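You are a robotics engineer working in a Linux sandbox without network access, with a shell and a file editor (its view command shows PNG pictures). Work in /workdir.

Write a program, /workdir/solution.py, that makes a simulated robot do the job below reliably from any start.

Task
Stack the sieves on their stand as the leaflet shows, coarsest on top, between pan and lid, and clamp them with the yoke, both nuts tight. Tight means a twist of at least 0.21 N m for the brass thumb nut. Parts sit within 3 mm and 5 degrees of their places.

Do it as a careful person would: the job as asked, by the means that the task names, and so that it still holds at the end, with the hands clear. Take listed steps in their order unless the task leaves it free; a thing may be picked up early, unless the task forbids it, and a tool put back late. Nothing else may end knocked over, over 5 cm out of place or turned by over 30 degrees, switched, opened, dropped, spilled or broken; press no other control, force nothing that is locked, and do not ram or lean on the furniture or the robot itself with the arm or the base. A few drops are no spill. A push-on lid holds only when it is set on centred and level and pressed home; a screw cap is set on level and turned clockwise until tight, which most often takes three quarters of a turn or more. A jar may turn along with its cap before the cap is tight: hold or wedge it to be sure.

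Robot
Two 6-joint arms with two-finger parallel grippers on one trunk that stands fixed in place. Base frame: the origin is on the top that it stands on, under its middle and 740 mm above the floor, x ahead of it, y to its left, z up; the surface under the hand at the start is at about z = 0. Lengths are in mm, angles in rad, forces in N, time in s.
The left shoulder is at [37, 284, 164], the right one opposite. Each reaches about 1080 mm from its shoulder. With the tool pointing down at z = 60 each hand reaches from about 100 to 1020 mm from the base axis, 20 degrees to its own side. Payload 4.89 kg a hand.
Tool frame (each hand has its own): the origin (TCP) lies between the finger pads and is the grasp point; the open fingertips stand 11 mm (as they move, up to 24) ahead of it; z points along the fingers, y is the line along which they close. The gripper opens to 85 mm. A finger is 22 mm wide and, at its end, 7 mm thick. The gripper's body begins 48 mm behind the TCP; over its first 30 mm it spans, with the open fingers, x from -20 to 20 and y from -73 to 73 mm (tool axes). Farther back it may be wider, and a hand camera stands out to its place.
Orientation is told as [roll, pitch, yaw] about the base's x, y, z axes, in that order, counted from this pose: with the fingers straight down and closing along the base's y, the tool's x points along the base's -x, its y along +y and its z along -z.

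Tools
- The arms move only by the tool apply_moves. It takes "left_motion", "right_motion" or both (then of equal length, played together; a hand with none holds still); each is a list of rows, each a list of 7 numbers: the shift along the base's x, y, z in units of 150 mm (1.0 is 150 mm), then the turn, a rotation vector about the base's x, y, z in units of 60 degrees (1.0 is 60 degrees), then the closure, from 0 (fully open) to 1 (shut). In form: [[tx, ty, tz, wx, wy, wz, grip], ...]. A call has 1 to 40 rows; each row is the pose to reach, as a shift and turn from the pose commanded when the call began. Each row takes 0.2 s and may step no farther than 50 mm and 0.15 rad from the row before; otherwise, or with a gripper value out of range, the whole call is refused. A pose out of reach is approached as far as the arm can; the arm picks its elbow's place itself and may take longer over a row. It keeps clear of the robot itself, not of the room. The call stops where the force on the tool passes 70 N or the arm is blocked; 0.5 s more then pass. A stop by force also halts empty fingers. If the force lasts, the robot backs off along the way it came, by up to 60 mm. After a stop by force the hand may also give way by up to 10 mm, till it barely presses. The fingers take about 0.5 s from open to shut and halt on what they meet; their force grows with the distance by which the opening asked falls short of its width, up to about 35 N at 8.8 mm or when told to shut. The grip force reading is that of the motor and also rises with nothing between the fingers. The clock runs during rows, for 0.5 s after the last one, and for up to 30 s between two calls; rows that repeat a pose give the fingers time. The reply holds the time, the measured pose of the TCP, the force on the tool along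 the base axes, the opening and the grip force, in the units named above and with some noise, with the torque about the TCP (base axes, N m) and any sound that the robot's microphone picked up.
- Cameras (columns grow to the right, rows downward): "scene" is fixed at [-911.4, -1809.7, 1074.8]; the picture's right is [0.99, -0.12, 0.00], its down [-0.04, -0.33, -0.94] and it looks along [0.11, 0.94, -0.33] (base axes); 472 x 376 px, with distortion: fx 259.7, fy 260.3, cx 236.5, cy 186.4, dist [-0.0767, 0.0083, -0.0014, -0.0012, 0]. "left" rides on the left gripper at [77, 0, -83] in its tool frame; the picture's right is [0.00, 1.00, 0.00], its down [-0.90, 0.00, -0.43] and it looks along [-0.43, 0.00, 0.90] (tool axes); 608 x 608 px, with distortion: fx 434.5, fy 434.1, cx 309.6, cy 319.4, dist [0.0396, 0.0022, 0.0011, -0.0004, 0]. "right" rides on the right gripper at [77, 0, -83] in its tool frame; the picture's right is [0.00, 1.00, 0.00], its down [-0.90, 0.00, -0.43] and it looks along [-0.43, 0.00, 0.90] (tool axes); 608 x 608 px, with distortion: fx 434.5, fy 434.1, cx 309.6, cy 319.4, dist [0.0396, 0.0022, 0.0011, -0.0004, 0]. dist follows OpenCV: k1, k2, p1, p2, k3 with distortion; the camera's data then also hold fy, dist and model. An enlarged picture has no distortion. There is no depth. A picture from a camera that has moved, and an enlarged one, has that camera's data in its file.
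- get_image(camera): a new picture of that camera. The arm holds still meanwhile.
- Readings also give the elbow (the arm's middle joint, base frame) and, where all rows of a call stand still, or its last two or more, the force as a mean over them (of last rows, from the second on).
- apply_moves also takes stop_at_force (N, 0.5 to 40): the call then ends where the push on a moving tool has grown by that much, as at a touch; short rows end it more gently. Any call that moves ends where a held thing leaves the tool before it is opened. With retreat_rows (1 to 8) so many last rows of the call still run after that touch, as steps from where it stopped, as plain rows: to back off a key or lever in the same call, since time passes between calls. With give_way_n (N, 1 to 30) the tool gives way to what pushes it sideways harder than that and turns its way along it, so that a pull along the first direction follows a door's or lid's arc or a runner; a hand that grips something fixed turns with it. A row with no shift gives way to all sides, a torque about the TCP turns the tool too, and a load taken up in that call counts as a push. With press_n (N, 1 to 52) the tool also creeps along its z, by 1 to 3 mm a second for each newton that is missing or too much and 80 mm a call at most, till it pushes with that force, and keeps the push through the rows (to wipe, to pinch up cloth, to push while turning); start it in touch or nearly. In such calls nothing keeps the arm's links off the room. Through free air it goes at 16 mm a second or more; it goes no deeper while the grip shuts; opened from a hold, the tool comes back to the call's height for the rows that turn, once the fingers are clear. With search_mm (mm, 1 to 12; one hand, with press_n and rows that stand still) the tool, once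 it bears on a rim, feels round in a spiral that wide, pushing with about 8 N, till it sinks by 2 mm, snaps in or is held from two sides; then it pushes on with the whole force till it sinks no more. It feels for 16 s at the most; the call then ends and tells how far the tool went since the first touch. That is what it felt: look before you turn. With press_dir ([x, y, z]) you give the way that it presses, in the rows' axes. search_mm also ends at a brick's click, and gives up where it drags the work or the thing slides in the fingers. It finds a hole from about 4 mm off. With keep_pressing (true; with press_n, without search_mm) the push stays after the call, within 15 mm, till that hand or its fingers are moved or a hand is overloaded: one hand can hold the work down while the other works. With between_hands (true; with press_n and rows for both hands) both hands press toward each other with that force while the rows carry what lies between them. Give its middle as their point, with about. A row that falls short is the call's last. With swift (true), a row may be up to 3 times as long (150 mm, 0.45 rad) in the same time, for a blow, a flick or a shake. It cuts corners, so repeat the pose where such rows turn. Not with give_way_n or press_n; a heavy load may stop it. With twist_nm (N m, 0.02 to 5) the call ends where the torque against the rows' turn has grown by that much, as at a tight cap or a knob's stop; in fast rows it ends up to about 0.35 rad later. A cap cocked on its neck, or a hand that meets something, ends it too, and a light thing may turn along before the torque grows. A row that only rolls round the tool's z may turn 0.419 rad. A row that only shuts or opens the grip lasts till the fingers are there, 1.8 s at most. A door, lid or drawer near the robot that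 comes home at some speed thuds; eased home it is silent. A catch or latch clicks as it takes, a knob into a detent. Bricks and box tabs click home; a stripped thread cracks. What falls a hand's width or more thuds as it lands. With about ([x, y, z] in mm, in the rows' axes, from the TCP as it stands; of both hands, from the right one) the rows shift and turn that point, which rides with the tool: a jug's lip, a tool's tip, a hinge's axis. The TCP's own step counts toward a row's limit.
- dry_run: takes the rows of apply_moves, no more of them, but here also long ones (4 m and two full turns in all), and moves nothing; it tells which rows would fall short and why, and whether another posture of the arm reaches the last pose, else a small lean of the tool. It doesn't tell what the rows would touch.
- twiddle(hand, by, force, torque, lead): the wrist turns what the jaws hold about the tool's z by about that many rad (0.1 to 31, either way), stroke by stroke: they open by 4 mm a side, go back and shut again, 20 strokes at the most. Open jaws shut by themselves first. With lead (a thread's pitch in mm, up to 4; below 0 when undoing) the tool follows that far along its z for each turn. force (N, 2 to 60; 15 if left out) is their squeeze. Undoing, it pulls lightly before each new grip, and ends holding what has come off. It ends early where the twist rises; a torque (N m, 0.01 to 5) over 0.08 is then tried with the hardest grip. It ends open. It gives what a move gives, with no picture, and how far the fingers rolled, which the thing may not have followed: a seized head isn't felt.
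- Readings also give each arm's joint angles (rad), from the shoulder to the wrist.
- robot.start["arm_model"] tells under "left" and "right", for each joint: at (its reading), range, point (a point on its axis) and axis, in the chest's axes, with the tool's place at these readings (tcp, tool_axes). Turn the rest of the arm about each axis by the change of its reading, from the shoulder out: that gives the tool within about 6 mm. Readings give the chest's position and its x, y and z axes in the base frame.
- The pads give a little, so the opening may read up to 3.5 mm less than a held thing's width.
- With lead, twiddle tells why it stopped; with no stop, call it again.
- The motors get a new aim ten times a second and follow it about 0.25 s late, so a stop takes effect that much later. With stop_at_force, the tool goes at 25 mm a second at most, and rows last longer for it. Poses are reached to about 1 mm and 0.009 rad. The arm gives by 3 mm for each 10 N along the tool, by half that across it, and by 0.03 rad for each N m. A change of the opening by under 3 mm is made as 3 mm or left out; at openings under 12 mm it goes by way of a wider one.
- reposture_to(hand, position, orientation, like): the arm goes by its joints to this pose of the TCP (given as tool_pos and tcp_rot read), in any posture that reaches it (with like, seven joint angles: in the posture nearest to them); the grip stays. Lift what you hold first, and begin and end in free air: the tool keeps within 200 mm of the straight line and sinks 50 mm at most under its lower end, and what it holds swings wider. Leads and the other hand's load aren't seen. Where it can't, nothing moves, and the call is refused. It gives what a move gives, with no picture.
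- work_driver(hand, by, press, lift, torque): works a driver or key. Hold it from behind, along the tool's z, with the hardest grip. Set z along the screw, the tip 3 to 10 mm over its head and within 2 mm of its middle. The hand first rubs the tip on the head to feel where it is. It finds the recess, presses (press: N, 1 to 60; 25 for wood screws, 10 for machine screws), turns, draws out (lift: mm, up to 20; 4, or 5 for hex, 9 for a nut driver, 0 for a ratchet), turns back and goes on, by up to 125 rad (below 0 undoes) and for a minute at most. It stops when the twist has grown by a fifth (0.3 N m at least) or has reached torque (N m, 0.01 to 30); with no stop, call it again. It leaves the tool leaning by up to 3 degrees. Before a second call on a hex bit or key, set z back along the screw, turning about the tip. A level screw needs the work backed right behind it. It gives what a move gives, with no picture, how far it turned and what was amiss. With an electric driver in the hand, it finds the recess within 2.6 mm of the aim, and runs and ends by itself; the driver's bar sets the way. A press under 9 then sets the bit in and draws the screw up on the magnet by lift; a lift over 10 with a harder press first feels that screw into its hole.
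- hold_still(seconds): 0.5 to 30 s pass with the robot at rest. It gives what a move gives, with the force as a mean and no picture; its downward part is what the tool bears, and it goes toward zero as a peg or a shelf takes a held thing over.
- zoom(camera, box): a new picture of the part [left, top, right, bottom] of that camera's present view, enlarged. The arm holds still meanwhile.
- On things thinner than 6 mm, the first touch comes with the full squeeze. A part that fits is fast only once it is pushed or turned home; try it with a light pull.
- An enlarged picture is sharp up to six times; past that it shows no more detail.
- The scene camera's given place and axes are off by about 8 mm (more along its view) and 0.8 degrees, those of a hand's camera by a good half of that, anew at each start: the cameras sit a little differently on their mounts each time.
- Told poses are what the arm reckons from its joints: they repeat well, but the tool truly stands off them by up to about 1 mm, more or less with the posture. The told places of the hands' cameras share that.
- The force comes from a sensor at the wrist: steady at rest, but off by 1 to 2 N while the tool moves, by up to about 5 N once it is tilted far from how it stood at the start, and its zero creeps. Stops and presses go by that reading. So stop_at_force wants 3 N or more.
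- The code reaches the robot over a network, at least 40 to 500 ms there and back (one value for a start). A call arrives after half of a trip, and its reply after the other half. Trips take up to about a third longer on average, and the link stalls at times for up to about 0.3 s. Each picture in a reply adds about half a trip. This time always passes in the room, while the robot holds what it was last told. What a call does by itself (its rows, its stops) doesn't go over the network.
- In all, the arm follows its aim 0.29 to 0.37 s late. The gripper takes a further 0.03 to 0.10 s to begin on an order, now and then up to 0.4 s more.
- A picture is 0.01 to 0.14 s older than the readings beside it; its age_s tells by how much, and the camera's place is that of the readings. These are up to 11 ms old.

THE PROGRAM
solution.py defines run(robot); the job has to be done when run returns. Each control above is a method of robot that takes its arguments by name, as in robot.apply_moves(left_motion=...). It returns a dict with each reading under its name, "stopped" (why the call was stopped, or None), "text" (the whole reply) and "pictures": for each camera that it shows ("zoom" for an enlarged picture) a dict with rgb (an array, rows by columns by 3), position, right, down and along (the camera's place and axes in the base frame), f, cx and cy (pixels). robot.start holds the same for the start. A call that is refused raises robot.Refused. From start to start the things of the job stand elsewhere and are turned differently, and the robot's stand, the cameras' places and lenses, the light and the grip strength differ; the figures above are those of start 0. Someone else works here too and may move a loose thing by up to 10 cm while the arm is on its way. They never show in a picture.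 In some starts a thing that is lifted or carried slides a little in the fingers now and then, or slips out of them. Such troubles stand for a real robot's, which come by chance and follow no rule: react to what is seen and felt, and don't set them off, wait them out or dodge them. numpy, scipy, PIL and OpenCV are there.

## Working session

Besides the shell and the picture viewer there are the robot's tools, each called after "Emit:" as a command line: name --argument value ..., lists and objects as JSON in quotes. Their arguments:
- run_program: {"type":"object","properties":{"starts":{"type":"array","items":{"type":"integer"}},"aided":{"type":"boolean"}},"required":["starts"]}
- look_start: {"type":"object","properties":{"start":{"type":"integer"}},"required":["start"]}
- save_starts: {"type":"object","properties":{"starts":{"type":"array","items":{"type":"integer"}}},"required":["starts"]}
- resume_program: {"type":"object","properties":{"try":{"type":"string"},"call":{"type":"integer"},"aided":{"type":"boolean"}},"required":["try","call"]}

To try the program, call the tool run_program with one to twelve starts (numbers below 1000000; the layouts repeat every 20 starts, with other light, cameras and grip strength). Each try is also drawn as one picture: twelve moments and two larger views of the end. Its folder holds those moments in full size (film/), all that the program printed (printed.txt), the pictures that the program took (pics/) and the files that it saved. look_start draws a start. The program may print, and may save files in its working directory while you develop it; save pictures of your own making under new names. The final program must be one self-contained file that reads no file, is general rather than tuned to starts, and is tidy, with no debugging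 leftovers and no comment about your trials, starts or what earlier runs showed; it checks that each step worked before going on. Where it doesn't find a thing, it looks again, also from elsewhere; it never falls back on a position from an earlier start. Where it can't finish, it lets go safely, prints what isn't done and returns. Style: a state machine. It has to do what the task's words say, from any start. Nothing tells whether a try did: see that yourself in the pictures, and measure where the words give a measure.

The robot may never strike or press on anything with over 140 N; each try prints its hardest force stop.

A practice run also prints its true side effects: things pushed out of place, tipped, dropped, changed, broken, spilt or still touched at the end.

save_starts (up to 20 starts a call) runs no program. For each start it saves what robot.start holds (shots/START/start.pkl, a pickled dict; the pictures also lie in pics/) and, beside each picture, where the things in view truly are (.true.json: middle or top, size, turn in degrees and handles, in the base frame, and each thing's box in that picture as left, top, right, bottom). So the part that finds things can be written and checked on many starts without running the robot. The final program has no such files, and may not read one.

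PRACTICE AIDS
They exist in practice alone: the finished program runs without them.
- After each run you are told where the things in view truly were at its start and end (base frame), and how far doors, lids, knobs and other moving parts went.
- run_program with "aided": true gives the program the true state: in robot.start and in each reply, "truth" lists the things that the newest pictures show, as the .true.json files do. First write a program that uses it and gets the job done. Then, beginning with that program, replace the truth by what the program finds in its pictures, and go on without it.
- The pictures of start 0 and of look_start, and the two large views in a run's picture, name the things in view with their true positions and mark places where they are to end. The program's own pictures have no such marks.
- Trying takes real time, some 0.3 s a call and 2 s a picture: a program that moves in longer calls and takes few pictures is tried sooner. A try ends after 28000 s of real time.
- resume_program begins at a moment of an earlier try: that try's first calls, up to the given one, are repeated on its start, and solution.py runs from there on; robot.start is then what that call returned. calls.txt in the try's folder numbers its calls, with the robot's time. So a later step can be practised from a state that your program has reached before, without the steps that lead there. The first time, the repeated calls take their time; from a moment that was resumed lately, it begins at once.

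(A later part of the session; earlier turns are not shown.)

```bash
cd /workdir && cat src/e_sight.py
```

```text
# ---------------------------------------------------------------- finding things in pictures

WORK_AREA = np.array([370.0, 0.0, 0.0]), (260, 620)     # middle and reach of the table in front of the robot
score, share_of = itemgetter(0), itemgetter(1)


def sight_stand(view):
    """The stand with its ring in sight anywhere in the picture, or None."""
    for place in best_places(view, RING, grid(*WORK_AREA, 5), 5, 6):
        pose = sight_base(view, Pose.level(place, best_yaw(view, BASE, place)), 10)
        if pose:
            return pose
    return None


def sight_base(view, near, reach):
    """The stand by its teal base, within reach of near; or None."""
    pose, share = fit(view, BASE, home_in(view, BASE, near, reach, 3) if reach else near, [5, 5, 0, 0, 0, 0.1], 4)
    return pose if share > 0.4 else None


def sight_rod(view, mark, near, reach):
    """The middle of the rod's tip within reach of near, or None."""
    pose, share = fit(view, mark + ROD_FACE, home_in(view, mark, Pose(near), reach, 0.6), [1, 1, 0, 0, 0, 0], 0.3)
    return pose.p if share > 0.3 else None


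def likely_poses(view, part, places):
    """Rough poses, at these places, of things with the part's shape and colour."""
    for place in best_places(view, part.mark, places, part.grain, 8):
        pose = Pose.level(place, best_yaw(view, part.outline, place) if isinstance(part, Yoke) else 0.0)
        pose = home_in(view, part.outline, pose, 3 * part.grain, 2.5)
        if part.has_colour(view, pose):
            yield pose


def sight_part(view, part, near, reach):
    """The part within reach of the point near, or None."""
    lie = isinstance(part, Nut) and sight_lie(view, part, near)
    if lie and lie.tilt > TIPPED:
        return lie
    found = [(0, None)]
    for rough in likely_poses(view, part, grid(near, reach, part.grain)):
        pose, share = measure(view, part, rough)
        if share > part.agreement and part.has_colour(view, pose):
            found.append((share, pose))
    return max(found, key=score)[1]


def measure(view, part, near):
    """The part's pose, taken as level unless it plainly isn't, and its share of agreeing samples."""
    spin = 0.1 * isinstance(part, Yoke)
    large = np.linalg.norm(near.p - view.camera.p) < 14 * part.radius
    level, level_share = fit(view, part.outline, Pose.level(near.p, near.yaw), [3, 3, 5 * large, 0, 0, spin], 2.5)
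    if not large or level_share > 0.85:
        return level, level_share
    ray = level(part.top * UP) - view.camera.p
    farther = [level.shifted(ray * drop / -ray[2]) for drop in (-8, 8, 16, 24) if level.p[2] - drop > -6]
    for pose, share in [fit(view, part.outline, pose, [3, 3, 5, 0, 0, spin], 2.5) for pose in farther]:
        if share > 1.1 * level_share:
            level, level_share = pose, share
    top = Pose(part.top * UP)
    leans = [lean * heading(a) for lean in rad([7, 14, 22]) for a in rad(np.arange(0, 360, 45))]
    guesses = [best_of(view, part.outline, pose.R, grid(pose.p, 6, 3), 3)
               for pose in ((level @ top).nudged([0, 0, 0, *lean]) @ top.inverse() for lean in leans)]
    starts = [near] + [pose for _, pose in sorted(guesses, key=score)[-3:]]
    tilted, tilted_share = max((fit(view, part.outline, pose, [3, 3, 5, 0.1, 0.1, spin], 4) for pose in starts), key=share_of)
    if tilted.tilt > rad(2.5) and tilted_share > 1.2 * level_share:
        return tilted, tilted_share
    return level, level_share


def sight_again(view, part):
    """The part from close by, where it was last seen; or None."""
    if part.tipped:
        patch = brass_patch(view, part.pose(part.middle))
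        share, pose = match_nut(view, part, patch, part.pose) if patch.any() else (0, None)
    else:
        pose, share = measure(view, part, home_in(view, part.outline, part.pose, 8, 2))
    return pose if share > 0.8 * (1 if part.tipped else part.agreement) and apart(pose.p, part.pose.p) < 7 else None


def fit_sideways(view, part, near):
    return fit(view, part.outline, home_in(view, part.outline, near, 2, 1), [2, 2, 0, 0, 0, 0.02 * isinstance(part, Yoke)], 1.5)


def sight_held(view, part, tool, held):
    """The part's pose in the tool's frame, or None. It counts as still at held unless it has plainly slid or swung."""
    pads, expected = tool @ Pose([0, 0, 16]), tool @ held
    slides = np.array([[x, 0, z] for x in np.arange(-part.play, part.play + 1, 1.5) for z in np.arange(-4.5, 12.1, 1.5)])
    guesses = []
    for swing in rad(np.arange(-15, 16, 5)):
        pose = pads.nudged([0, 0, 0, 0, swing, 0]) @ pads.inverse() @ expected
        value, pose = best_of(view, part.outline, pose.R, pose.p + slides @ tool.R.T, 1.8)
        guesses.append((value - 0.2 * abs(swing), pose))
    across, spin = min(part.play, 2), 0.02 * isinstance(part, Yoke)
    swung, swung_share = fit(view, part.outline, max(guesses, key=score)[1], [across, 0.5, 3, 0, 0.1, spin], 2.5, pads)
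    slid, slid_share = fit(view, part.outline, Pose(swung.p, expected.R), [across, 0.5, 3, 0, 0, spin], 2, pads)
    still, still_share = fit_sideways(view, part, expected)
    plainly_swung = np.arccos(min(1, swung.R[:, 2] @ expected.R[:, 2])) > rad(1.5)
    share, pose = max((still_share * (1.4 if np.linalg.norm(still.p - expected.p) < part.creep else 0.8), still),
                      (slid_share, slid), (swung_share / 1.15 * plainly_swung, swung), key=score)
    return tool.inverse() @ pose if share > 0.6 * part.agreement else None


def brass_patch(view, point):
    """The mask of the brass patch that lies nearest to point in the picture, with its holes filled."""
    image = cv2.GaussianBlur(view.image, (0, 0), 1.0)
    across = image @ np.exp(1j * rad([0, 120, 240])) / 1.5 / image.mean(2)
    brass = (np.abs(across) > 0.1) & (np.abs(np.angle(across) - rad(43)) < rad(13))
    contours = cv2.findContours(np.uint8(brass) & view.clear, cv2.RETR_EXTERNAL, cv2.CHAIN_APPROX_NONE)[0]
    contours = [contour for contour in contours if cv2.contourArea(contour) * view.pixel_size(point) ** 2 > 150]
    nearest = sorted(contours, key=lambda contour: -cv2.pointPolygonTest(contour, view.project(point).tolist(), True))[:1]
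    return cv2.drawContours(np.zeros_like(view.clear), nearest, -1, 1, cv2.FILLED)


def centroid(mask):
    moments = cv2.moments(mask)
    return np.array([moments["m10"], moments["m01"]]) / max(moments["m00"], 1)


def match_nut(view, nut, patch, pose):
    """Brings the nut's silhouette onto the patch; returns how well it and the dark bore agree there, and the pose."""
    for _ in range(3):
        shape = np.zeros_like(patch)
        for piece in (nut.head, nut.collar):
            cv2.fillConvexPoly(shape, cv2.convexHull(np.round(view.project(pose(piece))).astype(np.int32)), 1)
        slopes = view.project(pose.p + np.eye(3)[:2]) - view.project(pose.p)
        across = np.linalg.solve(slopes.T, centroid(patch) - centroid(shape))
        away = (pose(nut.middle) - view.camera.p) * np.clip(np.sqrt(shape.sum() / patch.sum()) - 1, -0.03, 0.03)
        pose = pose.shifted(away + [*across, 0])
    end = nut.height * (pose.inverse()(view.camera.p)[2] > 0)
    bore, face = (np.nan_to_num(view.colours(pose(ring_points(r, end))) @ tint(nut.hue, 1)).mean() for r in (3.4, 5.3))
    return (shape & patch).sum() / (shape | patch).sum() + 0.15 * (1 - bore / max(face, bore, 1e-3)), pose


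def sight_lie(view, nut, near):
    """The nut near this point of the floor, whichever way up it lies; or None."""
    patch = brass_patch(view, near + nut.middle)
    if not patch.any():
        return None
    lies = [(0, 0), (0, np.pi)] + [(yaw, tilt) for tilt in rad([43, 90]) for yaw in rad(np.arange(0, 360, 7.5))]
    agreement, pose = max((match_nut(view, nut, patch, nut.lying(near, *lie)) for lie in lies), key=score)
    return pose if agreement > 0.9 else None


def sight_nut_height(view, nut, seat):
    """How far the nut on its rod stands above seat, or None."""
    heights = np.arange(-3, 18, 0.7)
    rough = heights[scan(view, nut.outline, np.eye(3), seat + heights[:, None] * UP, 1.2).argmax()]
    pose, share = fit(view, nut.outline, Pose(seat + rough * UP), [0.05, 1, 2, 0, 0, 0], 1.5,
                      Pose.level(seat + rough * UP, np.arctan2(*(view.camera.p - seat)[1::-1])))
    return pose.p[2] - seat[2] if share > 0.35 else None


def sight_label(view, pose):
    """The sieve's pose with x turned to its label, or None if no end of the label shows."""
    wall = np.stack([ring_points(RIM + 0.2, z, 360) for z in np.linspace(17, 26, 7)])
    eye = pose.inverse()(view.camera.p)
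    facing = (wall[0, :, :2] @ eye[:2] / RIM - RIM) / eye[2] > 0.1
    white = np.where(facing, view.colours(pose(wall)).min(-1).mean(0), np.nan)
    best, best_score = None, 0.3
    for middle in range(360):
        inside = white[(middle + np.arange(-LABEL_HALF_ANGLE, LABEL_HALF_ANGLE + 1)) % 360]
        steps = []
        for side in (-1, 1):
            end = middle + side * LABEL_HALF_ANGLE
            label, bare = (white[(end + way * side * np.arange(1, 4)) % 360].mean() for way in (-1, 1))
            if np.isfinite(label + bare) and np.isfinite(inside).sum() > 15:
                lift = min(label, 1.5 * np.nanmedian(inside) - 0.5 * bare) - bare
                steps.append(lift / bare + 0.1 * (label - bare))
        if steps and min(steps) > 0.3 and sum(steps) > best_score:
            best, best_score = middle, sum(steps)
    return None if best is None else pose @ Pose.level([0, 0, 0], rad(best))


def solve_mount(sightings, stand):
    """The camera's mount error and the stand's pose that best explain sightings of known points of the stand.

    Each sighting is (told camera, the point as seen in the camera's frame, the point in the stand's frame, the weight
    of its distance). Also returns the largest miss.
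    """
    slack = np.array([4, 4, 4, 0.006, 0.006, 0.006, 20, 20, 0.02])

    def misses(x):
        pose = Pose.level(stand.p + [x[6], x[7], 0], stand.yaw + x[8])
        rows = []
        for told, seen, point, weight in sightings:
            due = told.nudged(x[:6]).inverse()(pose(point))
            far, due_far = np.linalg.norm(seen), np.linalg.norm(due)
            rows.append([*(seen * due_far / far - due), weight * (far - due_far)])
        return np.ravel(rows), pose

    x = least_squares(lambda x: np.r_[misses(x * slack)[0] / 0.4, x], np.zeros(9), method="lm").x * slack
    miss, pose = misses(x)
    return x[:6], pose, np.abs(miss).max()
```

```bash
cd /workdir && cat src/f_hand.py
```

```text
# ---------------------------------------------------------------- a hand

SAFE_HEIGHT = 295.0     # with the TCP this high, the hand and its load pass over the rods
WIDE_OPEN = 85.0
WRIST_RANGE = rad(163)
UPPER_ARM, FOREARM, ARM_OFFSET, WRIST_LINK, WRIST_TO_TCP, ARM_RADIUS = 425.0, 392.0, 134.0, 100.0, 242.0, 62.0
BODY_BOXES = np.array([((-20, -75, -78), (20, 75, -48)),            # gripper body
                       ((40, -24, -142), (102, 24, -58)),           # camera
                       ((-62, -35, -142), (0, 35, -70)),            # block opposite the camera
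                       ((-48, -48, -300), (48, 48, -78))], float)   # wrist


class Setback(Exception):
    """A step didn't work as meant."""


def upright(p, yaw):
    """The tool's pose at p with the fingers straight down."""
    return Pose(p, turn(yaw * UP) @ FINGERS_DOWN)


def yaw_and_lean(tool):
    attitude = Pose(R=tool.R @ FINGERS_DOWN)
    return attitude.yaw, rotvec(turn(-attitude.yaw * UP) @ attitude.R)


def raised(pose, height):
    return Pose([pose.p[0], pose.p[1], max(pose.p[2], height)], pose.R)


def clearance(tool, width, points):
    """The least gap between the hand and these points."""
    local = tool.inverse()(points[apart(points, tool.p) < 260])[:, None]
    boxes = np.vstack([finger_boxes(width), BODY_BOXES])
    gaps = np.maximum(np.maximum(boxes[:, 0] - local, local - boxes[:, 1]), 0)
    return np.sqrt(np.min((gaps ** 2).sum(-1), initial=1e4))


class Hand:
    """One arm with its gripper and camera."""

    def __init__(self, robot, name):
        self.robot, self.name = robot, name
        self.base = np.add(robot.start["arm_model"][name]["point"][0], robot.start["chest position"])
        self.side = np.sign(self.base[1])
        self.opening = WIDE_OPEN
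        self.mount = np.zeros(6)    # how the camera sits off its told place
        self.calibrated = False
        self.stand = None           # the stand's pose as this arm reckons it
        self.pose = self.width = self.stopped = None
        self.note(robot.start)
        first = self.view(robot.start["pictures"][name])
        self.eye = self.pose.inverse() @ first.told
        self.lens, self.picture_size = first.lens, len(first.image)

    def note(self, reply):
        turned = Rotation.from_euler("xyz", reply[self.name + "_tcp_rot"]).as_matrix()
        self.pose = Pose(reply[self.name + "_tool_pos"], turned @ FINGERS_DOWN)
        self.width = reply[self.name + "_width"]
        self.stopped = reply.get("stopped")
        return reply

    # ---- moving

    def bearing(self, tool):
        """The direction from the arm's base to the wrist, and their distance."""
        x, y, _ = tool([0, 0, -WRIST_TO_TCP]) - self.base
        return np.arctan2(y, x), np.hypot(x, y)

    def links(self, tool):
        """Points along the arm's middle line, from the shoulder to the wrist, with the elbow up."""
        bearing, distance = self.bearing(tool)
        ahead = heading(bearing + self.side * np.arcsin(min(ARM_OFFSET / distance, 1)))
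        inward = self.side * ARM_OFFSET * np.cross(ahead, UP)
        back = np.cross(np.cross(UP, ahead), tool.R[:, 2])
        wrist = tool([0, 0, -WRIST_TO_TCP])
        knuckle = wrist + WRIST_LINK * back / np.linalg.norm(back)
        way = knuckle - inward - self.base
        span = np.linalg.norm(way)
        bend = np.arccos(np.clip((UPPER_ARM ** 2 + span ** 2 - FOREARM ** 2) / (2 * UPPER_ARM * span), -1, 1))
        elbow = self.base + turn(bend * np.cross(ahead, UP)) @ way * UPPER_ARM / span
        joints = self.base + inward, elbow + inward, elbow, knuckle - inward, knuckle, wrist
        return np.vstack([np.linspace(a, b, 10) for a, b in zip(joints, joints[1:])])

    def wrist_turn(self, tool):
        return wrap(yaw_and_lean(tool)[0] - self.bearing(tool)[0])

    def rows(self, goals, step, turn_step):
        """Rows of apply_moves, less the grip, that lead through these poses without winding the wrist past its ends."""
        def unfold(tool):
            return np.r_[tool.p, self.bearing(tool)[0] + self.wrist_turn(tool), yaw_and_lean(tool)[1]]

        rows, here, last = [], unfold(self.pose), np.zeros(3)
        for there in map(unfold, goals):
            way = there - here
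            angle = abs(way[3]) + np.linalg.norm(way[4:])
            count = int(max(np.linalg.norm(way[:3]) / step, angle / turn_step)) + 1
            for at in here + way * np.arange(1, count + 1)[:, None] / count:
                vector = rotvec(turn(at[3] * UP) @ turn(at[4:]) @ FINGERS_DOWN @ self.pose.R.T)
                long_way = vector * (1 - 2 * np.pi / max(np.linalg.norm(vector), 1e-6))
                last = min((vector, long_way), key=lambda v: np.linalg.norm(v - last))
                rows.append(np.r_[(at[:3] - self.pose.p) / 150, last / rad(60)])
            here = there
        return rows

    def motion(self, rows):
        return {self.name + "_motion": [[*map(float, row), 1 - self.opening / WIDE_OPEN] for row in rows]}

    def can_reach(self, *goals):
        return "every row is in reach" in self.robot.dry_run(**self.motion(self.rows(goals, 400, 1.2)))["text"]

    def play(self, rows, **options):
        self.note(self.robot.apply_moves(**self.motion(rows), **options))

    def move(self, goal, step=40):
        """Goes to goal through free air."""
        for _ in range(3):
            rows = self.rows([goal], step, 0.14)
            self.play(rows[:40])
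            if self.stopped:
                raise Setback(f"the move was {self.stopped}")
            if len(rows) <= 40:
                break
        if np.linalg.norm(self.pose.p - goal.p) > 8:
            raise Setback(f"the {self.name} hand fell short")

    def rise(self, step=40):
        if self.pose.p[2] < SAFE_HEIGHT - 10:
            self.move(raised(self.pose, SAFE_HEIGHT), step)

    def travel(self, goal, step=40):
        """Goes up, across and down to goal."""
        self.rise(step)
        self.move(raised(goal, SAFE_HEIGHT), step)
        if goal.p[2] < SAFE_HEIGHT:
            self.move(goal, step)

    def settle(self, goal, tolerance):
        """Moves to goal, and corrects till it is there to within tolerance sideways."""
        for _ in range(6):
            self.move(goal, 20)
            if max(apart(self.pose.p, goal.p), 45 * angle_between(self.pose, goal)) < tolerance:
                break

    def lower(self, to, force, step=3.0):
        """Goes straight down to this height, or till it touches; tells whether it did."""
        depth = self.pose.p[2] - to
        count = int(np.clip(depth / step + 1, 1, 40))
        self.play([[0, 0, -depth * i / count / 150, 0, 0, 0] for i in range(1, count + 1)], stop_at_force=force)
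        return bool(self.stopped)

    def feel_in(self):
        """Presses down and feels round till what the hand holds slips onto its rod."""
        self.play([np.zeros(6)], press_n=8, press_dir=[0, 0, -1], search_mm=4)

    def set_opening(self, opening):
        self.opening = opening
        self.play([np.zeros(6)])

    def screw(self, by, torque):
        """Turns the nut between the fingers on; tells how far they rolled and whether the torque was reached."""
        reply = self.note(self.robot.twiddle(hand=self.name, by=float(by), force=20, torque=torque, lead=THREAD_PITCH))
        return abs(float(reply["fingers rolled"])), "rose to the torque" in (self.stopped or "")

    def park(self):
        goal = upright([self.base[0] + 340, self.base[1] + 60 * self.side, 380], 0)
        if np.linalg.norm(self.pose.p - goal.p) > 20:
            self.travel(goal)

    # ---- looking

    def camera(self, tool):
        return tool @ self.eye.nudged(self.mount)

    def view(self, picture):
        return View(picture, self.pose, self.width, self.mount)

    def look(self):
        return self.view(self.robot.get_image(camera=self.name)["pictures"][self.name])

    def zoom(self, point, radius):
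        """An enlarged picture of what lies within radius of point."""
        ray = self.lens @ self.camera(self.pose).inverse()(point)
        half = int(np.clip(1.15 * radius * self.lens[0, 0] / ray[2], 50, self.picture_size / 2 - 1))
        u, v = np.clip(ray[:2] / ray[2], half, self.picture_size - half - 1).astype(int).tolist()
        reply = self.robot.zoom(camera=self.name, box=[u - half, v - half, u + half, v + half])
        return self.view(reply["pictures"]["zoom"])

    def close_up(self, part, place):
        return self.zoom(place + part.height / 2 * UP, part.radius + 18)

    def camera_over(self, point, yaw, height):
        """The upright pose, with the TCP at this height, that puts the camera straight over point."""
        offset = self.camera(upright([0, 0, 0], yaw)).p
        return upright([point[0] - offset[0], point[1] - offset[1], height], yaw)

    def face(self, point, side, distance):
        """Brings the camera over point, that far toward side, or as nearly so as the arm can; tells whether it could."""
        self.opening = WIDE_OPEN
        for near, swing, skew in ((1, 0, 0), (1, 0.4, 0), (1, -0.4, 0), (1, 0, 0.45), (1, 0, -0.45),
                                  (0.5, 0, 0), (0.2, 1.2, 0), (0.2, -1.2, 0)):
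            eye = point + near * distance * heading(side + swing)
            goal = self.camera_over(eye, side + swing + skew + np.pi, SAFE_HEIGHT)
            if abs(self.wrist_turn(goal)) < WRIST_RANGE and self.can_reach(raised(self.pose, SAFE_HEIGHT), goal):
                self.travel(goal)
                return True
        return False


# ---------------------------------------------------------------- choosing a grip

LEAN_TO_TAKE = rad(50)  # the hand can lean this far over a table with its camera up,
ROCK = rad(83)          # and rock this far from there till the camera is near the table


@dataclass
class Plan:
    """How a hand takes a part and where it puts it.

    grip is the tool's pose in the part's frame turned by pick; that frame ends up at its goal turned by place.
    The goal is the part's seat, or else a spare pose on a tray.
    """

    cost: float
    hand: Hand
    grip: Pose
    pick: Pose
    place: Pose
    spare: Pose


def pose_cost(hand, tool, width, obstacles, leaflet):
    """How awkward this pose of the tool is; infinite if the hand or its arm doesn't fit there."""
    wrist, lowest = abs(hand.wrist_turn(tool)), min(tool(corners(box))[:, 2].min() for box in BODY_BOXES)
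    cramped = max(0, min(262, 725 - 1.7 * tool([0, 0, -WRIST_TO_TCP])[2]) - hand.bearing(tool)[1])
    if wrist > WRIST_RANGE or lowest < 15 or cramped > 70:
        return np.inf
    links = hand.links(tool)
    gap, arm_gap = clearance(tool, width, obstacles), cdist(links, obstacles).min() - ARM_RADIUS
    leaflet_gap = min(clearance(tool, width, leaflet), cdist(links, leaflet).min() - ARM_RADIUS)
    if gap < 1.5 or arm_gap < 5:
        return np.inf
    return 60 / (min(gap, arm_gap / 2, 25) + 2) + 0.7 * wrist ** 2 + cramped / 2 + 2 * max(0, 15 - leaflet_gap)


def repeats(part, tool):
    """The cost of trying a grip that is like earlier ones."""
    return sum(max(0, 10 - 12 * angle_between(tool, old)) for old in part.grips_tried)


def plans(hand, part, spare, obstacles, leaflet):
    """The ways for this hand to bring the part to its seat, or to the spare pose if one is given."""
    spins = [Pose.level([0, 0, 0], spin) for spin in part.spins]
    for grip, grip_cost in part.grips():
        picks, places = ([pose_cost(hand, pose @ spin @ grip, part.opening, obstacles, leaflet) for spin in spins]
                         for pose in (part.pose, spare or hand.stand @ part.seat))
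        for i, spin in enumerate(spins):
            j = i if part.labelled else int(np.argmin(places))
            total = grip_cost + picks[i] + places[j]
            if total < 80:
                yield Plan(total + repeats(part, part.pose @ spin @ grip), hand, grip, spin, spins[j], spare)


def turning_plans(hand, nut, spots, obstacles, leaflet):
    """The ways for this hand to set a tipped nut down on one of these spots, rocked toward upright.

    Where the hand has no room to lean, the nut is only moved, so that it lies better for the next go.
    """
    def cost(pose, grip):
        return pose_cost(hand, pose @ grip, nut.opening, obstacles, leaflet)

    def rocking(tilt):
        return nut.tipped_grip(tilt, LEAN_TO_TAKE * min(tilt / ROCK, 1), 0)

    tilt = nut.pose.tilt
    spins = [Pose.level([0, 0, 0], spin) for spin in (nut.spins if tilt > rad(170) else [0])]
    moves = [(nut.tipped_grip(tilt, lean, yaw), tilt, 25) for lean, yaw in ((0, 0), (0, np.pi), (rad(40), np.pi))]
    for grip, after, detour in [(rocking(tilt), max(tilt - ROCK, 0), 0)] + moves:
        spares = [nut.lying(spot, yaw, after) for spot in spots for yaw in nut.spins]
        next_grip = after > TIPPED and rocking(after)
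        places = [cost(spare, grip) + (cost(spare, next_grip) if next_grip else 0) for spare in spares]
        for spin in spins:
            total = detour + cost(nut.pose @ spin, grip) + min(places, default=np.inf)
            if total < 110:
                spare = spares[np.argmin(places)]
                yield Plan(total + repeats(nut, nut.pose @ spin @ grip), hand, grip, spin, Pose(), spare)
```

```bash
cd /workdir && sed -n 1,290p src/g_job.py
```

```text
# ---------------------------------------------------------------- the job

HOVER = 38.0            # height of the last look over the grip
TIGHT = 0.30            # N m asked of each nut, with a margin over the 0.21 that counts as tight
LEAFLET_FOOT = 215.0    # the leaflet leans back from about this far behind the stand
TRIES_PER_PART = 10
MOST_SETBACKS = 50
SEAT_TRIALS = [(0, 0), (1.5, 0), (-1.5, 0), (0, 1.5), (0, -1.5), (2, 2), (-2, 2), (-2, -2), (2, -2), (0, 0)]


class GiveUp(Exception):
    """The job can't be finished."""


class Job:
    """A state machine: each state is a method that does one step, checks it, and returns the next state."""

    def __init__(self, robot):
        self.robot = robot
        self.hands = [Hand(robot, "right"), Hand(robot, "left")]
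        self.hand = self.hands[0]       # the hand at work
        self.parts = make_parts()
        self.done = 0                   # how many parts are in their places
        self.tight = False
        self.spots = []                 # flat places where parts have stood
        self.plan = None
        self.source = None              # where the part was taken from
        self.held = None                # the part's pose in the tool's frame, as last seen
        self.gripped = None             # the same when it was gripped
        self.drift = np.zeros(3)        # how far the top of the stack is off the stand's axis
        self.trim = np.zeros(3)         # correction of the aim for the present part

    def run(self):
        state, setbacks = self.survey, 0
        while state:
            try:
                state = state()
            except (Setback, self.robot.Refused) as trouble:
                print(f"{state.__name__}: {trouble}")
                setbacks += 1
                if state == self.finish:
                    break
                state = self.recover if setbacks < MOST_SETBACKS else self.finish
            except GiveUp as trouble:
                print(trouble)
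                state = self.finish
        missing = [part.name for part in self.waiting] + ["tightening the nuts"] * (not self.tight)
        print("Not done: " + ", ".join(missing) if missing else "The stack is built and clamped.")

    # ---- what is known

    @property
    def part(self):
        return self.parts[self.done]

    @property
    def placed(self):
        return self.parts[:self.done]

    @property
    def waiting(self):
        return self.parts[self.done:]

    @property
    def neighbours(self):
        """The waiting parts other than the present one whose places are known."""
        return [part for part in self.waiting[1:] if part.pose]

    def use(self, hand):
        for other in self.hands:
            if other is not hand:
                other.park()
        self.hand = hand
        return hand

    def hands_for(self, point):
        """Both hands, the one on point's side of the stand first."""
        return self.hands if point[1] < self.hand.stand.p[1] + 60 else self.hands[::-1]

    def stack_top(self):
        """The height of the highest flat face on the stand."""
        return max([BASE_TOP] + [part.seat.p[2] + part.top for part in self.placed if not part.on_thread])

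    def obstacles(self, hand):
        """Points on everything but the present part that the hand could run into."""
        rods = [ring_points(4, z, 4) + rod for rod in RODS for z in np.arange(ROD_TOP, BASE_TOP, -8)]
        base = grid([0, 0, BASE_TOP], BASE_SIZE / 2 + 1, 10)
        built = [part.seat(part.hull()) for part in self.placed]
        return np.vstack([hand.stand(np.vstack(rods + [base] + built))]
                         + [part.pose(part.hull()) for part in self.neighbours])

    def leaflet(self):
        """Points that fence off the leaflet."""
        wall = [[LEAFLET_FOOT + 0.2 * z, y, z] for y in range(-400, 401, 20) for z in range(0, 281, 20)]
        return self.hand.stand.p + wall

    def stand_is_there(self, view):
        known = self.hand.stand
        for part in self.placed:
            view.hide((known @ part.seat)(part.hull()))
        seen = sight_base(view, known, 0)
        return seen and apart(seen.p, known.p) < 2.5 and angle_between(seen, known) < rad(1)

    def spot(self, view, part, centre, reach):
        """The part within reach of centre and at about its height, made sure of in an enlarged picture; or None."""
        places = grid(centre, reach, part.grain)
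        places = places[places[:, 0] < self.hand.stand.p[0] + LEAFLET_FOOT + 10]
        for rough in sorted(islice(likely_poses(view, part, places), 4), key=lambda pose: apart(pose.p, centre)):
            pose = sight_part(self.hand.close_up(part, rough.p), part, rough.p, 16)
            if pose:
                return pose
        return None

    # ---- getting to know the place

    def survey(self):
        """Looks for the stand, with either hand and from several places."""
        for hand in self.hands:
            hand.move(raised(hand.pose, 420))
        for x, y in ((290, 240), (330, 20), (260, -100), (420, 100), (420, -100)):
            for hand in self.hands[::-1]:
                self.use(hand).travel(upright([x, y * hand.side, 420], 0))
                stand = sight_stand(hand.look())
                if stand:
                    for each in self.hands:
                        each.stand, each.mount, each.calibrated = stand, np.zeros(6), False
                    return self.calibrate
        raise GiveUp("The stand is nowhere to be seen.")

    def calibrate(self):
        """Finds how a camera sits on its hand: it looks straight down both rods, turned differently each time."""
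        hand = self.use(next(hand for hand in self.hands[::-1] if not hand.calibrated))
        near, far = sorted(RODS + ROD_TOP * UP, key=lambda tip: -hand.side * hand.stand(tip)[1])
        sightings = []
        for tip, yaw, height in ((near, 0, 290), (near, -90, 265), (far, 0, 290), (far, 90, 265)):
            hand.travel(hand.camera_over(hand.stand(tip), hand.stand.yaw + np.pi + rad(yaw) * hand.side, height))
            view = hand.look()
            ring, share = fit(view, RING, home_in(view, RING, hand.stand, 30, 3), [5, 5, 10, 0, 0, 0], 2)
            if share < 0.5:
                raise Setback("the stand's ring isn't where it was")
            sightings.append((view.told, view.camera.inverse()(ring(RING_TOP * UP)), RING_TOP * UP, 0.7))
            hand.mount, hand.stand, miss = solve_mount(sightings, hand.stand)
            view = hand.zoom(hand.stand(tip), 20)
            seen = sight_rod(view, ROD_ON_BASE, hand.stand(tip), 16)
            if seen is not None:
                sightings.append((view.told, view.camera.inverse()(seen), tip, 0.0))
                hand.mount, hand.stand, miss = solve_mount(sightings, hand.stand)
        if len(sightings) < 7 or miss > 1.5:
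            raise Setback(f"the {hand.name} camera's views of the stand disagree")
        hand.calibrated = True
        return self.take_stock

    def take_stock(self):
        """Notes the parts that lie on this hand's side."""
        hand = self.hand
        hand.travel(upright(hand.stand.p + [-15, 240 * hand.side, 400], 0))
        view = hand.look()
        for part in self.waiting:
            part.pose = part.pose or self.spot(view, part, hand.stand.p + [40, 300 * hand.side, part.rest], (200, 260))
            if part.pose and isinstance(part, Nut):
                view.hide(part.pose(part.hull()))
        self.spots = [part.pose.p for part in self.parts if part.pose and isinstance(part, Dish)]
        return self.next_part if all(hand.calibrated for hand in self.hands) else self.calibrate

    # ---- one part after the other

    def next_part(self):
        if not self.waiting:
            return self.tighten
        self.part.tries += 1
        if self.part.tries > TRIES_PER_PART:
            raise GiveUp(f"The {self.part.name} won't go into its place.")
        return self.run_down if self.part.on_thread else self.find

    def find(self):
        """Looks for the part where it was last seen, then all over the table."""
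        part, stand = self.part, self.hand.stand.p
        last = [part.pose.p] if part.pose else []
        sweep = [stand + [x, y, 0] for x in (20, 160, -110) for y in (0, 170, -170, 340, -340, 500, -500)]
        for place in last + sorted(sweep, key=lambda p: apart(p, (last + [stand])[0])):
            pose = self.look_for(part, place)
            if pose and apart(pose.p, place) > 45:
                pose = self.look_for(part, pose.p) or pose
            if pose:
                part.pose = pose
                return self.recheck
        raise GiveUp(f"The {part.name} is nowhere to be seen.")

    def look_for(self, part, place):
        """Looks down at place for the part, on the table, on other parts and on the stand."""
        hand = self.use(self.hands_for(place)[0])
        if not hand.face(place, np.pi, part.look_from):
            return None
        view = hand.look()
        for nut in self.placed:
            if nut.on_thread:
                view.hide(nut.pose(nut.hull()))
        below = place * [1, 1, 0]
        for centre, reach in ((below + max(place[2], part.rest) * UP, 40), (below + part.rest * UP, 220),
                              (below + 25 * UP, 220), (hand.stand.p + (self.stack_top() - 4) * UP, 100)):
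            pose = self.spot(view, part, centre, reach)
            if pose:
                view.hide(pose(part.hull()))
                self.note_neighbours(view, pose)
                return pose
        return None

    def note_neighbours(self, view, pose):
        """Follows the parts near pose, in case they were moved."""
        for part in self.neighbours:
            if apart(part.pose.p, pose.p) < 250 and view.within(part.pose.p):
                seen, share = fit_sideways(view, part, part.pose)
                if share < 0.6 * part.agreement or apart(seen.p, part.pose.p) > 4:
                    mistaken = isinstance(part, Nut) and apart(part.pose.p, pose.p) < 20
                    part.pose = self.spot(view, part, part.pose.p, 110) or (None if mistaken else part.pose)

    def recheck(self):
        """After a setback, makes sure of the stand's place and that the top of the stack still sits right."""
        if self.part.tries > 1:
            self.follow_stand()
            clear = apart(self.part.pose.p, self.hand.stand.p) > 125
            flaw = clear and self.placed and not self.placed[-1].on_thread and self.flaw(self.placed[-1], 1.0)
            if flaw:
                self.done -= 1
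                raise Setback(flaw)
        return self.read_label if self.part.labelled else self.choose_grip

    def follow_stand(self):
        """Looks at the stand; if it was moved, notes its new place."""
        hand = self.hand
        for side in (0, 0.8, -0.8):
            if hand.face(hand.stand.p, hand.stand.yaw + side, 130):
                view = hand.look()
                if self.stand_is_there(view):
                    return
                rough = home_in(view, BASE, hand.stand, 120, 6).p
                stand = sight_base(view, Pose.level(rough, best_yaw(view, BASE, rough)), 20)
                if stand and apart(stand.p, hand.stand.p) > 4:
                    change = stand @ hand.stand.inverse()
                    for each in self.hands:
                        each.stand = change @ each.stand
                    return

    def read_label(self):
        """Goes round the sieve till a label shows; of its two, which are opposite, the nearer is to face the front."""
        part = self.part
        hand = self.use(self.hands_for(part.pose.p)[0])
        for side in rad([180, 135, -135, 90, -90, 0]):
            if hand.face(part.pose.p, side, 140):
                view = hand.close_up(part, part.pose.p)
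                pose = sight_part(view, part, part.pose.p, 12)
                if pose is None and side == np.pi:
                    raise Setback(f"the {part.name} has gone from where it stood")
                turned = pose and sight_label(view, pose)
                if turned:
                    part.pose = turned @ Pose.level([0, 0, 0], np.pi * (turned.R[:, 0] @ hand.stand.R[:, 0] < 0))
                    return self.choose_grip
        print(f"The label of the {part.name} doesn't show.")
        return self.choose_grip

    def choose_grip(self):
        """Picks the best way to the part's seat that is in reach; failing that, one to a spot on a tray."""
        part = self.part
        for choice in self.choices():
            for plan in sorted(choice, key=lambda plan: plan.cost)[:15]:
                pick = part.pose @ plan.pick @ plan.grip
                place = (plan.spare or plan.hand.stand @ part.seat) @ plan.place @ plan.grip
                over_pick, over_place = raised(pick, SAFE_HEIGHT), raised(place, SAFE_HEIGHT)
                if plan.hand.can_reach(over_pick, pick.shifted(-2 * UP), over_pick, over_place, place):
                    self.plan = plan
                    part.grips_tried.append(pick)
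                    return self.approach
        raise Setback(f"no grip on the {part.name} is in reach")

    def choices(self):
        """Sets of plans for the part, the preferred ones first."""
        part, leaflet = self.part, self.leaflet()
        hands = self.hands_for(part.pose.p)
        spots = [part.pose.p] * bool(part.labelled and part.pose.p[2] < part.rest + 3)
        spots = list(filter(self.is_free, spots + sorted(self.spots, key=lambda p: apart(p, part.pose.p))))[:3]
        if part.tipped:
            for hand in hands:
                yield turning_plans(hand, part, spots, self.obstacles(hand), leaflet)
            return
        for hand in hands:
            yield plans(hand, part, None, self.obstacles(hand), leaflet)
        for spot in spots:
            spare = Pose.level(spot, self.hand.stand.yaw + part.seat.yaw)
```

```bash
cd /workdir && sed -n 290,530p src/g_job.py; cat dev/tail.py dev/x_drop.py
```

```text
            spare = Pose.level(spot, self.hand.stand.yaw + part.seat.yaw)
            yield plans(hands[0], part, spare, self.obstacles(hands[0]), leaflet)

    def is_free(self, spot):
        room = min(self.part.radius, RIM) + 8
        return all(apart(part.pose(part.hull()), spot).min() > room for part in self.neighbours)

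    def approach(self):
        """Hovers over the grip and looks once more."""
        part, plan = self.part, self.plan
        hand = self.use(plan.hand)
        hand.opening = part.opening
        hand.travel((part.pose @ plan.pick @ plan.grip).shifted(HOVER * UP))
        pose = sight_again(hand.look(), part)
        if not pose:
            raise Setback(f"the {part.name} isn't where it was")
        part.pose = pose
        self.source = pose @ plan.pick
        return self.grip

    def grip(self):
        part, hand = self.part, self.hand
        goal = self.source @ self.plan.grip
        hand.settle(goal.shifted((HOVER - 8) * UP), 0.7)
        hand.lower(goal.p[2], 8, step=5)
        if hand.pose.p[2] > goal.p[2] + 3.5:
            raise Setback(f"the fingers didn't get down to the {part.name}")
        hand.set_opening(0)
        if not self.holds():
            raise Setback(f"the fingers closed to {hand.width} mm, not on the {part.name}")
        pose, share = (self.source, 1) if part.tipped else fit_sideways(hand.look(), part, self.source)
        if share < 0.5 * part.agreement:
            raise Setback(f"the {part.name} doesn't show between the fingers")
        self.gripped = self.held = hand.pose.inverse() @ pose
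        return self.set_aside if self.plan.spare else self.carry

    def holds(self):
        return self.hand.opening == 0 and abs(self.hand.width - self.part.width) < 2.5

    def check_hold(self, view):
        """Measures how the part has slid since it was gripped; too much is a setback."""
        seen = self.holds() and sight_held(view, self.part, self.hand.pose, self.gripped)
        if not seen:
            raise Setback(f"the {self.part.name} has slipped from its grip")
        self.held = seen
        if angle_between(seen, self.gripped) > rad(12) or np.linalg.norm(seen.p - self.gripped.p) > 9:
            raise Setback(f"the {self.part.name} has slid too far in the fingers")

    def landing(self, above=0.0):
        """The tool's pose with the part set into its place, or that far above it."""
        seat = self.hand.stand @ self.part.seat @ self.plan.place
        return seat.shifted(self.trim + (self.part.thread + above) * UP) @ self.held.inverse()

    def carry(self):
        """Brings the part over the stand and makes sure that the stand is still there."""
        part, hand = self.part, self.hand
        self.trim = np.zeros(3) if part.on_rods else self.drift / 2
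        hand.move(hand.pose.shifted(30 * UP), 10)
        hand.travel(raised(self.landing(), SAFE_HEIGHT), 30)
        view = hand.look()
        self.check_hold(view)
        view.hide((hand.pose @ self.held)(part.hull()))
        there = self.trim_to_rod() if part.on_rods else self.stand_is_there(view)
        if not there and part.tries < 3:
            raise Setback("the stand doesn't show where it was")
        return self.aim

    def trim_to_rod(self):
        """Corrects the aim by a close look at the rod's tip; tells whether it showed."""
        part, hand = self.part, self.hand
        above = self.landing(part.entry + 12)
        eye = hand.camera(above).p
        tip = min(hand.stand(RODS + ROD_TOP * UP), key=lambda tip: apart(tip, eye if isinstance(part, Yoke) else above.p))
        hand.move(above.shifted(30 * hand.stand.R[:, 0] if isinstance(part, Yoke) else (tip - eye) * [1, 1, 0]), 20)
        seen = sight_rod(hand.zoom(tip, 14), ROD_TIP, tip, 3)
        if seen is not None:
            self.trim = seen - tip
        return seen is not None

    def aim(self):
        """Brings the part to just over its seat and looks once more how it is held."""
        self.hand.move(self.landing(self.part.entry + 12), 20)
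        self.check_hold(self.hand.look())
        return self.seat

    def seat(self):
        """Lowers the part till it bears; if it has caught on an edge, tries a little to each side.

        It is home where it bears at the height of its seat, or well under the edge that it caught on.
        """
        part, hand = self.part, self.hand
        bottom, edge = self.landing().p[2], 4.0
        for x, y in SEAT_TRIALS[:1] if part.on_rods else SEAT_TRIALS:
            hand.settle(self.landing(part.entry + edge + 2).shifted([x, y, 0]), 0.35 if part.on_rods else 0.5)
            if not hand.lower(bottom - 7, 6 if part.on_rods else 4, step=2):
                raise Setback(f"nothing bears the {part.name}")
            if part.on_rods and hand.pose.p[2] > bottom + 3.3:
                hand.feel_in()
            if not self.holds():
                raise Setback(f"the {part.name} has slipped from its grip")
            height = hand.pose.p[2] - bottom
            if part.thread and height < -5:
                raise Setback(f"the {part.name} doesn't catch on its thread")
            if height < max(3.3, min(edge - 4.5, 8)):
                self.let_go()
                return self.run_down if isinstance(part, Nut) else self.inspect
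            edge = max(edge, height)
        raise Setback(f"the {part.name} doesn't go home")

    def let_go(self):
        self.part.pose = self.hand.pose @ self.held @ self.plan.pick.inverse()
        self.held = None
        self.hand.set_opening(self.part.opening)
        if not self.part.on_rods:
            self.hand.rise()

    def inspect(self):
        """Looks whether the part sits right; if not, it is taken up again."""
        flaw = self.flaw(self.part, 0.75 if self.part.tries < 4 else 1.0)
        if flaw:
            raise Setback(flaw)
        self.done += 1
        return self.next_part

    def flaw(self, part, leeway):
        """What is wrong with the way the part sits, given this share of 3 mm and 5 degrees; None if nothing is."""
        hand = self.hand
        due = hand.stand @ part.seat
        hand.rise()
        for side in (0, 0.5, -0.5):
            if hand.face(due.p, hand.stand.yaw + side, 130 if part.labelled else 60):
                view = hand.close_up(part, due.p)
                pose = sight_part(view, part, due.p, 12)
                if pose:
                    break
        else:
            return f"the {part.name} doesn't show in its place"
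        turned = part.labelled and sight_label(view, pose)
        if part.labelled and not turned and leeway < 1:
            return f"the label of the {part.name} doesn't face the front"
        angle = max(pose.tilt, angle_between(turned, due) if turned else 0)
        self.drift = (pose.p - due.p) * [1, 1, 0]
        if apart(pose.p, due.p) > 3 * leeway or abs(pose.p[2] - due.p[2]) > 3 or angle > rad(5) * leeway:
            return f"the {part.name} sits {np.linalg.norm(pose.p - due.p):.1f} mm and {np.degrees(angle):.0f} degrees off"
        return None

    def set_aside(self):
        """Sets the part down on a flat spot, to be taken anew."""
        self.hand.move(self.hand.pose.shifted(45 * UP), 10)
        if not self.bring_down(self.plan.spare @ self.plan.place):
            raise Setback(f"something is in the way of the {self.part.name}")
        self.let_go()
        return self.next_part

    def bring_down(self, pose):
        """Lowers the held part toward pose till it bears; tells whether it got there."""
        hand = self.hand
        goal = pose @ self.held.inverse()
        if apart(goal.p, hand.pose.p) > 5 or angle_between(goal, hand.pose) > 0.1:
            hand.travel(goal.shifted(45 * UP), 30)
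        elif hand.pose.p[2] > goal.p[2] + 45:
            hand.move(goal.shifted(45 * UP), 30)
        hand.lower(goal.p[2] - 10, 5)
        return hand.pose.p[2] < goal.p[2] + 12

    def empty_hand(self):
        if self.held and self.holds():
            self.bring_down(self.source)
            self.let_go()
        self.held = None
        if self.hand.opening == 0:
            self.hand.set_opening(min(self.hand.width + 16, WIDE_OPEN))
        self.hand.rise()

    def recover(self):
        """Puts back whatever is in the hand and starts on the part afresh."""
        self.empty_hand()
        return self.next_part if all(hand.calibrated for hand in self.hands) else self.survey

    # ---- the nuts

    def over_nut(self, nut):
        """Puts the open fingers round a nut on its rod; returns how high it is over its seat, or None if not seen."""
        hand = self.hand
        goal = Pose(nut.pose.p) @ next(nut.grips())[0]
        goal = upright(goal.p - 2.5 * UP, hand.bearing(goal)[0])
        hand.opening = nut.opening
        if apart(hand.pose.p, goal.p) > 15 or hand.pose.p[2] > goal.p[2] + 30:
            hand.travel(goal.shifted(25 * UP))
        hand.settle(goal, 0.5)
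        return sight_nut_height(hand.look(), nut, np.r_[nut.pose.p[:2], nut.seat.p[2]])

    def run_down(self):
        """Runs the nut down to just above the yoke, so that neither nut tips it."""
        nut, hand = self.part, self.hand
        height = self.over_nut(nut)
        if not nut.on_thread:
            if height is None or height > nut.thread + 4:
                raise Setback(f"the {nut.name} doesn't show on its thread")
            nut.on_thread, height = True, nut.thread
        left = 2 * np.pi * ((height or 0) - 0.7) / THREAD_PITCH
        while left > 0.5:
            rolled, snug = hand.screw(min(left, 16), 0.08)
            left = 0 if snug else left - max(rolled, 1)
        nut.pose.p[2] = nut.seat.p[2]
        height = self.over_nut(nut)
        if height is not None and height > 3:
            nut.pose.p[2] += height
            raise Setback(f"the {nut.name} is still {height:.1f} mm up its rod")
        self.done += 1
        return self.next_part

    def tighten(self):
        """Takes the nuts in turn, first snug, then tight; the last round shows that both hold the torque."""
        first, second = self.parts[-2:]
        for nut, torque in ((second, 0.1), (first, 0.2), (second, TIGHT), (first, TIGHT), (second, TIGHT)):
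            height = self.over_nut(nut)
            if height is not None and height > 4:
                raise GiveUp(f"The {nut.name} doesn't come down on the yoke.")
            if not any(self.hand.screw(12, min(torque, most))[1] for most in (TIGHT, TIGHT, 0.24)):
                raise GiveUp(f"The {nut.name} doesn't get tight.")
        self.tight = True
        return self.finish

    def finish(self):
        """Lets go of everything and takes the hands away."""
        self.empty_hand()
        for hand in self.hands:
            hand.park()
        return None


def run(robot):
    Job(robot).run()


# ======== development wrapper
import pickle as _pk, io as _io, sys as _sys, traceback as _tb, time as _tm, builtins as _bi
_LOG = []; _TXT = []; _TRUTH = {}; _CLK = [0]; _NOTES = []; _NOW = {}
_pp = lambda p: p and (p.p.copy(), p.R.copy())
def log(*a):
    _TXT.append(f"{_CLK[0]:6.1f} #{len(_LOG)} " + " ".join(str(np.round(x, 2)) if isinstance(x, (np.ndarray, float, np.floating)) else str(x) for x in a))
def print(*a):
    log("PRINT", *a); _bi.print(f"{_CLK[0]:.0f}s", *[str(x)[:110] for x in a])
class _Proxy:
    def __init__(s, r): s.r = r; s.start = r.start; s.Refused = r.Refused
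    def __getattr__(s, n):
        def call(**k):
            rep = getattr(s.r, n)(**k); _CLK[0] = rep.get("clock", _CLK[0])
            keep = dict(rep); keep["pictures"] = {c: {**p, "rgb": cv2.imencode(".png", p["rgb"])[1]} for c, p in rep.get("pictures", {}).items()}
            _LOG.append((n, k, keep))
            j = _NOW.get("job")
            _NOTES.append(j and dict(state=_NOW["state"], done=j.done+10-len(j.parts), hand=j.hand.name, mount=j.hand.mount.copy(), stand=_pp(j.hand.stand), held=_pp(j.held), gripped=_pp(j.gripped), pose=_pp(j.parts[min(j.done, len(j.parts)-1)].pose)))
            if rep.get("truth") and n not in ("dry_run",): _TRUTH["now"] = rep["truth"]
            if n in ("twiddle",) or rep.get("stopped") or "search_mm" in k:
                h = k.get("hand") or ("left" if "left_motion" in k else "right")
                log("  ", n, {a: b for a, b in k.items() if "motion" not in a}, rep.get("stopped"), rep.get(h + "_tool_pos"), "F", rep.get(h + "_force"), "w", rep.get(h + "_width"),
                    [l for l in rep["text"].split("\n") if not l.startswith(("left", "right", "chest", "clock", "stopped"))])
            return rep
        return call
def _truth(name):
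    key = "nut" if "nut" in name else name
    return [(t["centre"], t["yaw"], t["tilt"]) for t in _TRUTH.get("now", []) if key in t["name"] and "leaflet" not in t["name"]]
def _desc(p): return "None" if p is None else f"{np.round(p.p, 1)} yaw {np.degrees(p.yaw):.1f} tilt {np.degrees(p.tilt):.1f}"
def _wrap(name):
    f = getattr(Job, name)
    def g(s, *a):
        part = s.parts[min(s.done, len(s.parts)-1)]; t = _tm.process_time(); _NOW.update(job=s, state=name)
        try:
            return f(s, *a)
        finally:
            x = ""
            if name in ("find", "read_label", "approach"): x = _desc(part.pose)
            if name == "calibrate": x = [(np.round(h.mount * [1, 1, 1, 1e3, 1e3, 1e3], 1).tolist(), _desc(h.stand)) for h in s.hands], _truth("stand")
            if name == "take_stock": x = [(p.name, p.pose and np.round(p.pose.p).tolist()) for p in s.parts]
            if name == "inspect": x = f"drift {np.round(s.drift, 2)}"
            if name == "choose_grip" and s.plan: x = f"{s.plan.hand.name} cost {s.plan.cost:.1f} pick {np.degrees(s.plan.pick.yaw):.0f} lean {np.degrees(Pose(R=s.plan.grip.R @ FINGERS_DOWN).tilt):.0f} spare {_desc(s.plan.spare)}"
            if name in ("grip", "carry", "aim") and s.held: x = f"held {np.round(s.held.p - s.plan.grip.inverse().p, 1)} {np.round(np.degrees(rotvec(s.held.R @ s.plan.grip.R)), 1)} at {_desc(s.hand.pose @ s.held)} w {s.hand.width}" + (f" off {np.round(s.trim,2)}" if name == "aim" else "")
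            log(name.upper(), part.name, x, "T", _truth(part.name), f"cpu {_tm.process_time() - t:.1f}")
    g.__name__ = name
    setattr(Job, name, g)
for _n in "survey calibrate take_stock find recheck read_label choose_grip approach grip carry aim seat inspect set_aside recover run_down tighten finish".split(): _wrap(_n)
def _spy(name, fmt):
    f = globals()[name]
    def g(*a):
        r = f(*a); log("    ." + name, fmt(r, *a)); return r
    globals()[name] = g
_spy("sight_held", lambda r, v, p, t, h: None if r is None else f"{np.round(r.p - h.p, 2)} {np.round(np.degrees(rotvec(r.R @ h.R.T)), 1)}")
_spy("sight_base", lambda r, v, n, *a: None if r is None else f"{np.round(r.p - n.p, 2)} {np.degrees(wrap(r.yaw - n.yaw)):.2f}")
_spy("sight_nut_height", lambda r, *a: r)
_spy("sight_part", lambda r, v, p, n, *a: f"{p.name} near {np.round(n)} {_desc(r)}")
_spy("sight_rod", lambda r, v, m, n, *a: None if r is None else np.round(r - n, 2))
_spy("solve_mount", lambda r, *a: f"{np.round(r[0] * [1,1,1,1e3,1e3,1e3], 1)} miss {r[2]:.2f}")
_spy("sight_label", lambda r, *a: _desc(r))
def run(robot):
    try:
        if "_EXPERIMENT" in globals(): _EXPERIMENT(_Proxy(robot))
        else: Job(_Proxy(robot)).run()
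    except Exception:
        print(_tb.format_exc()[-100:]); log(_tb.format_exc())
    open("log.txt", "w").write("\n".join(_TXT) + "\n"); _pk.dump(dict(start=robot.start, calls=_LOG, notes=_NOTES), open("calls.pkl", "wb"))

def _EXPERIMENT(robot):
    """drop a nut again and again, and let the job right it"""
    job = Job(robot); rng = np.random.default_rng(int(robot.start["right_tool_pos"][0]*10))
    state = job.survey
    while state != job.next_part: state = state()
    drops = 0; n = 0
    while state and n < 600:
        n += 1
        try:
            if state == job.carry and job.done == 8 and drops < 8:
                h = job.hand; drops += 1
                z = rng.choice([70, 110, 150, 220]); here = h.pose
                spot = job.hand.stand.p + [rng.uniform(30, 120), rng.uniform(-340, -240) * -h.side, z]; here = upright(spot, 0)
                h.travel(Pose(spot, here.R @ turn([rng.uniform(-.2, .2), rng.uniform(.5, 1.1), 0])))
                job.part.pose = Pose(spot * [1, 1, 0] + 4 * UP); job.held = None
                h.set_opening(85); robot.hold_still(seconds=2.0); h.rise(); h.look()
                print("DROP", drops, z, np.round(spot), "tries", job.part.tries, _truth("nut"))
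                job.part.tries = 0; job.part.grips_tried = []
                state = job.next_part
            else: state = state()
        except (Setback, robot.Refused) as t:
            print(state.__name__, t); state = job.recover
        except GiveUp as t:
            print(t); break
```

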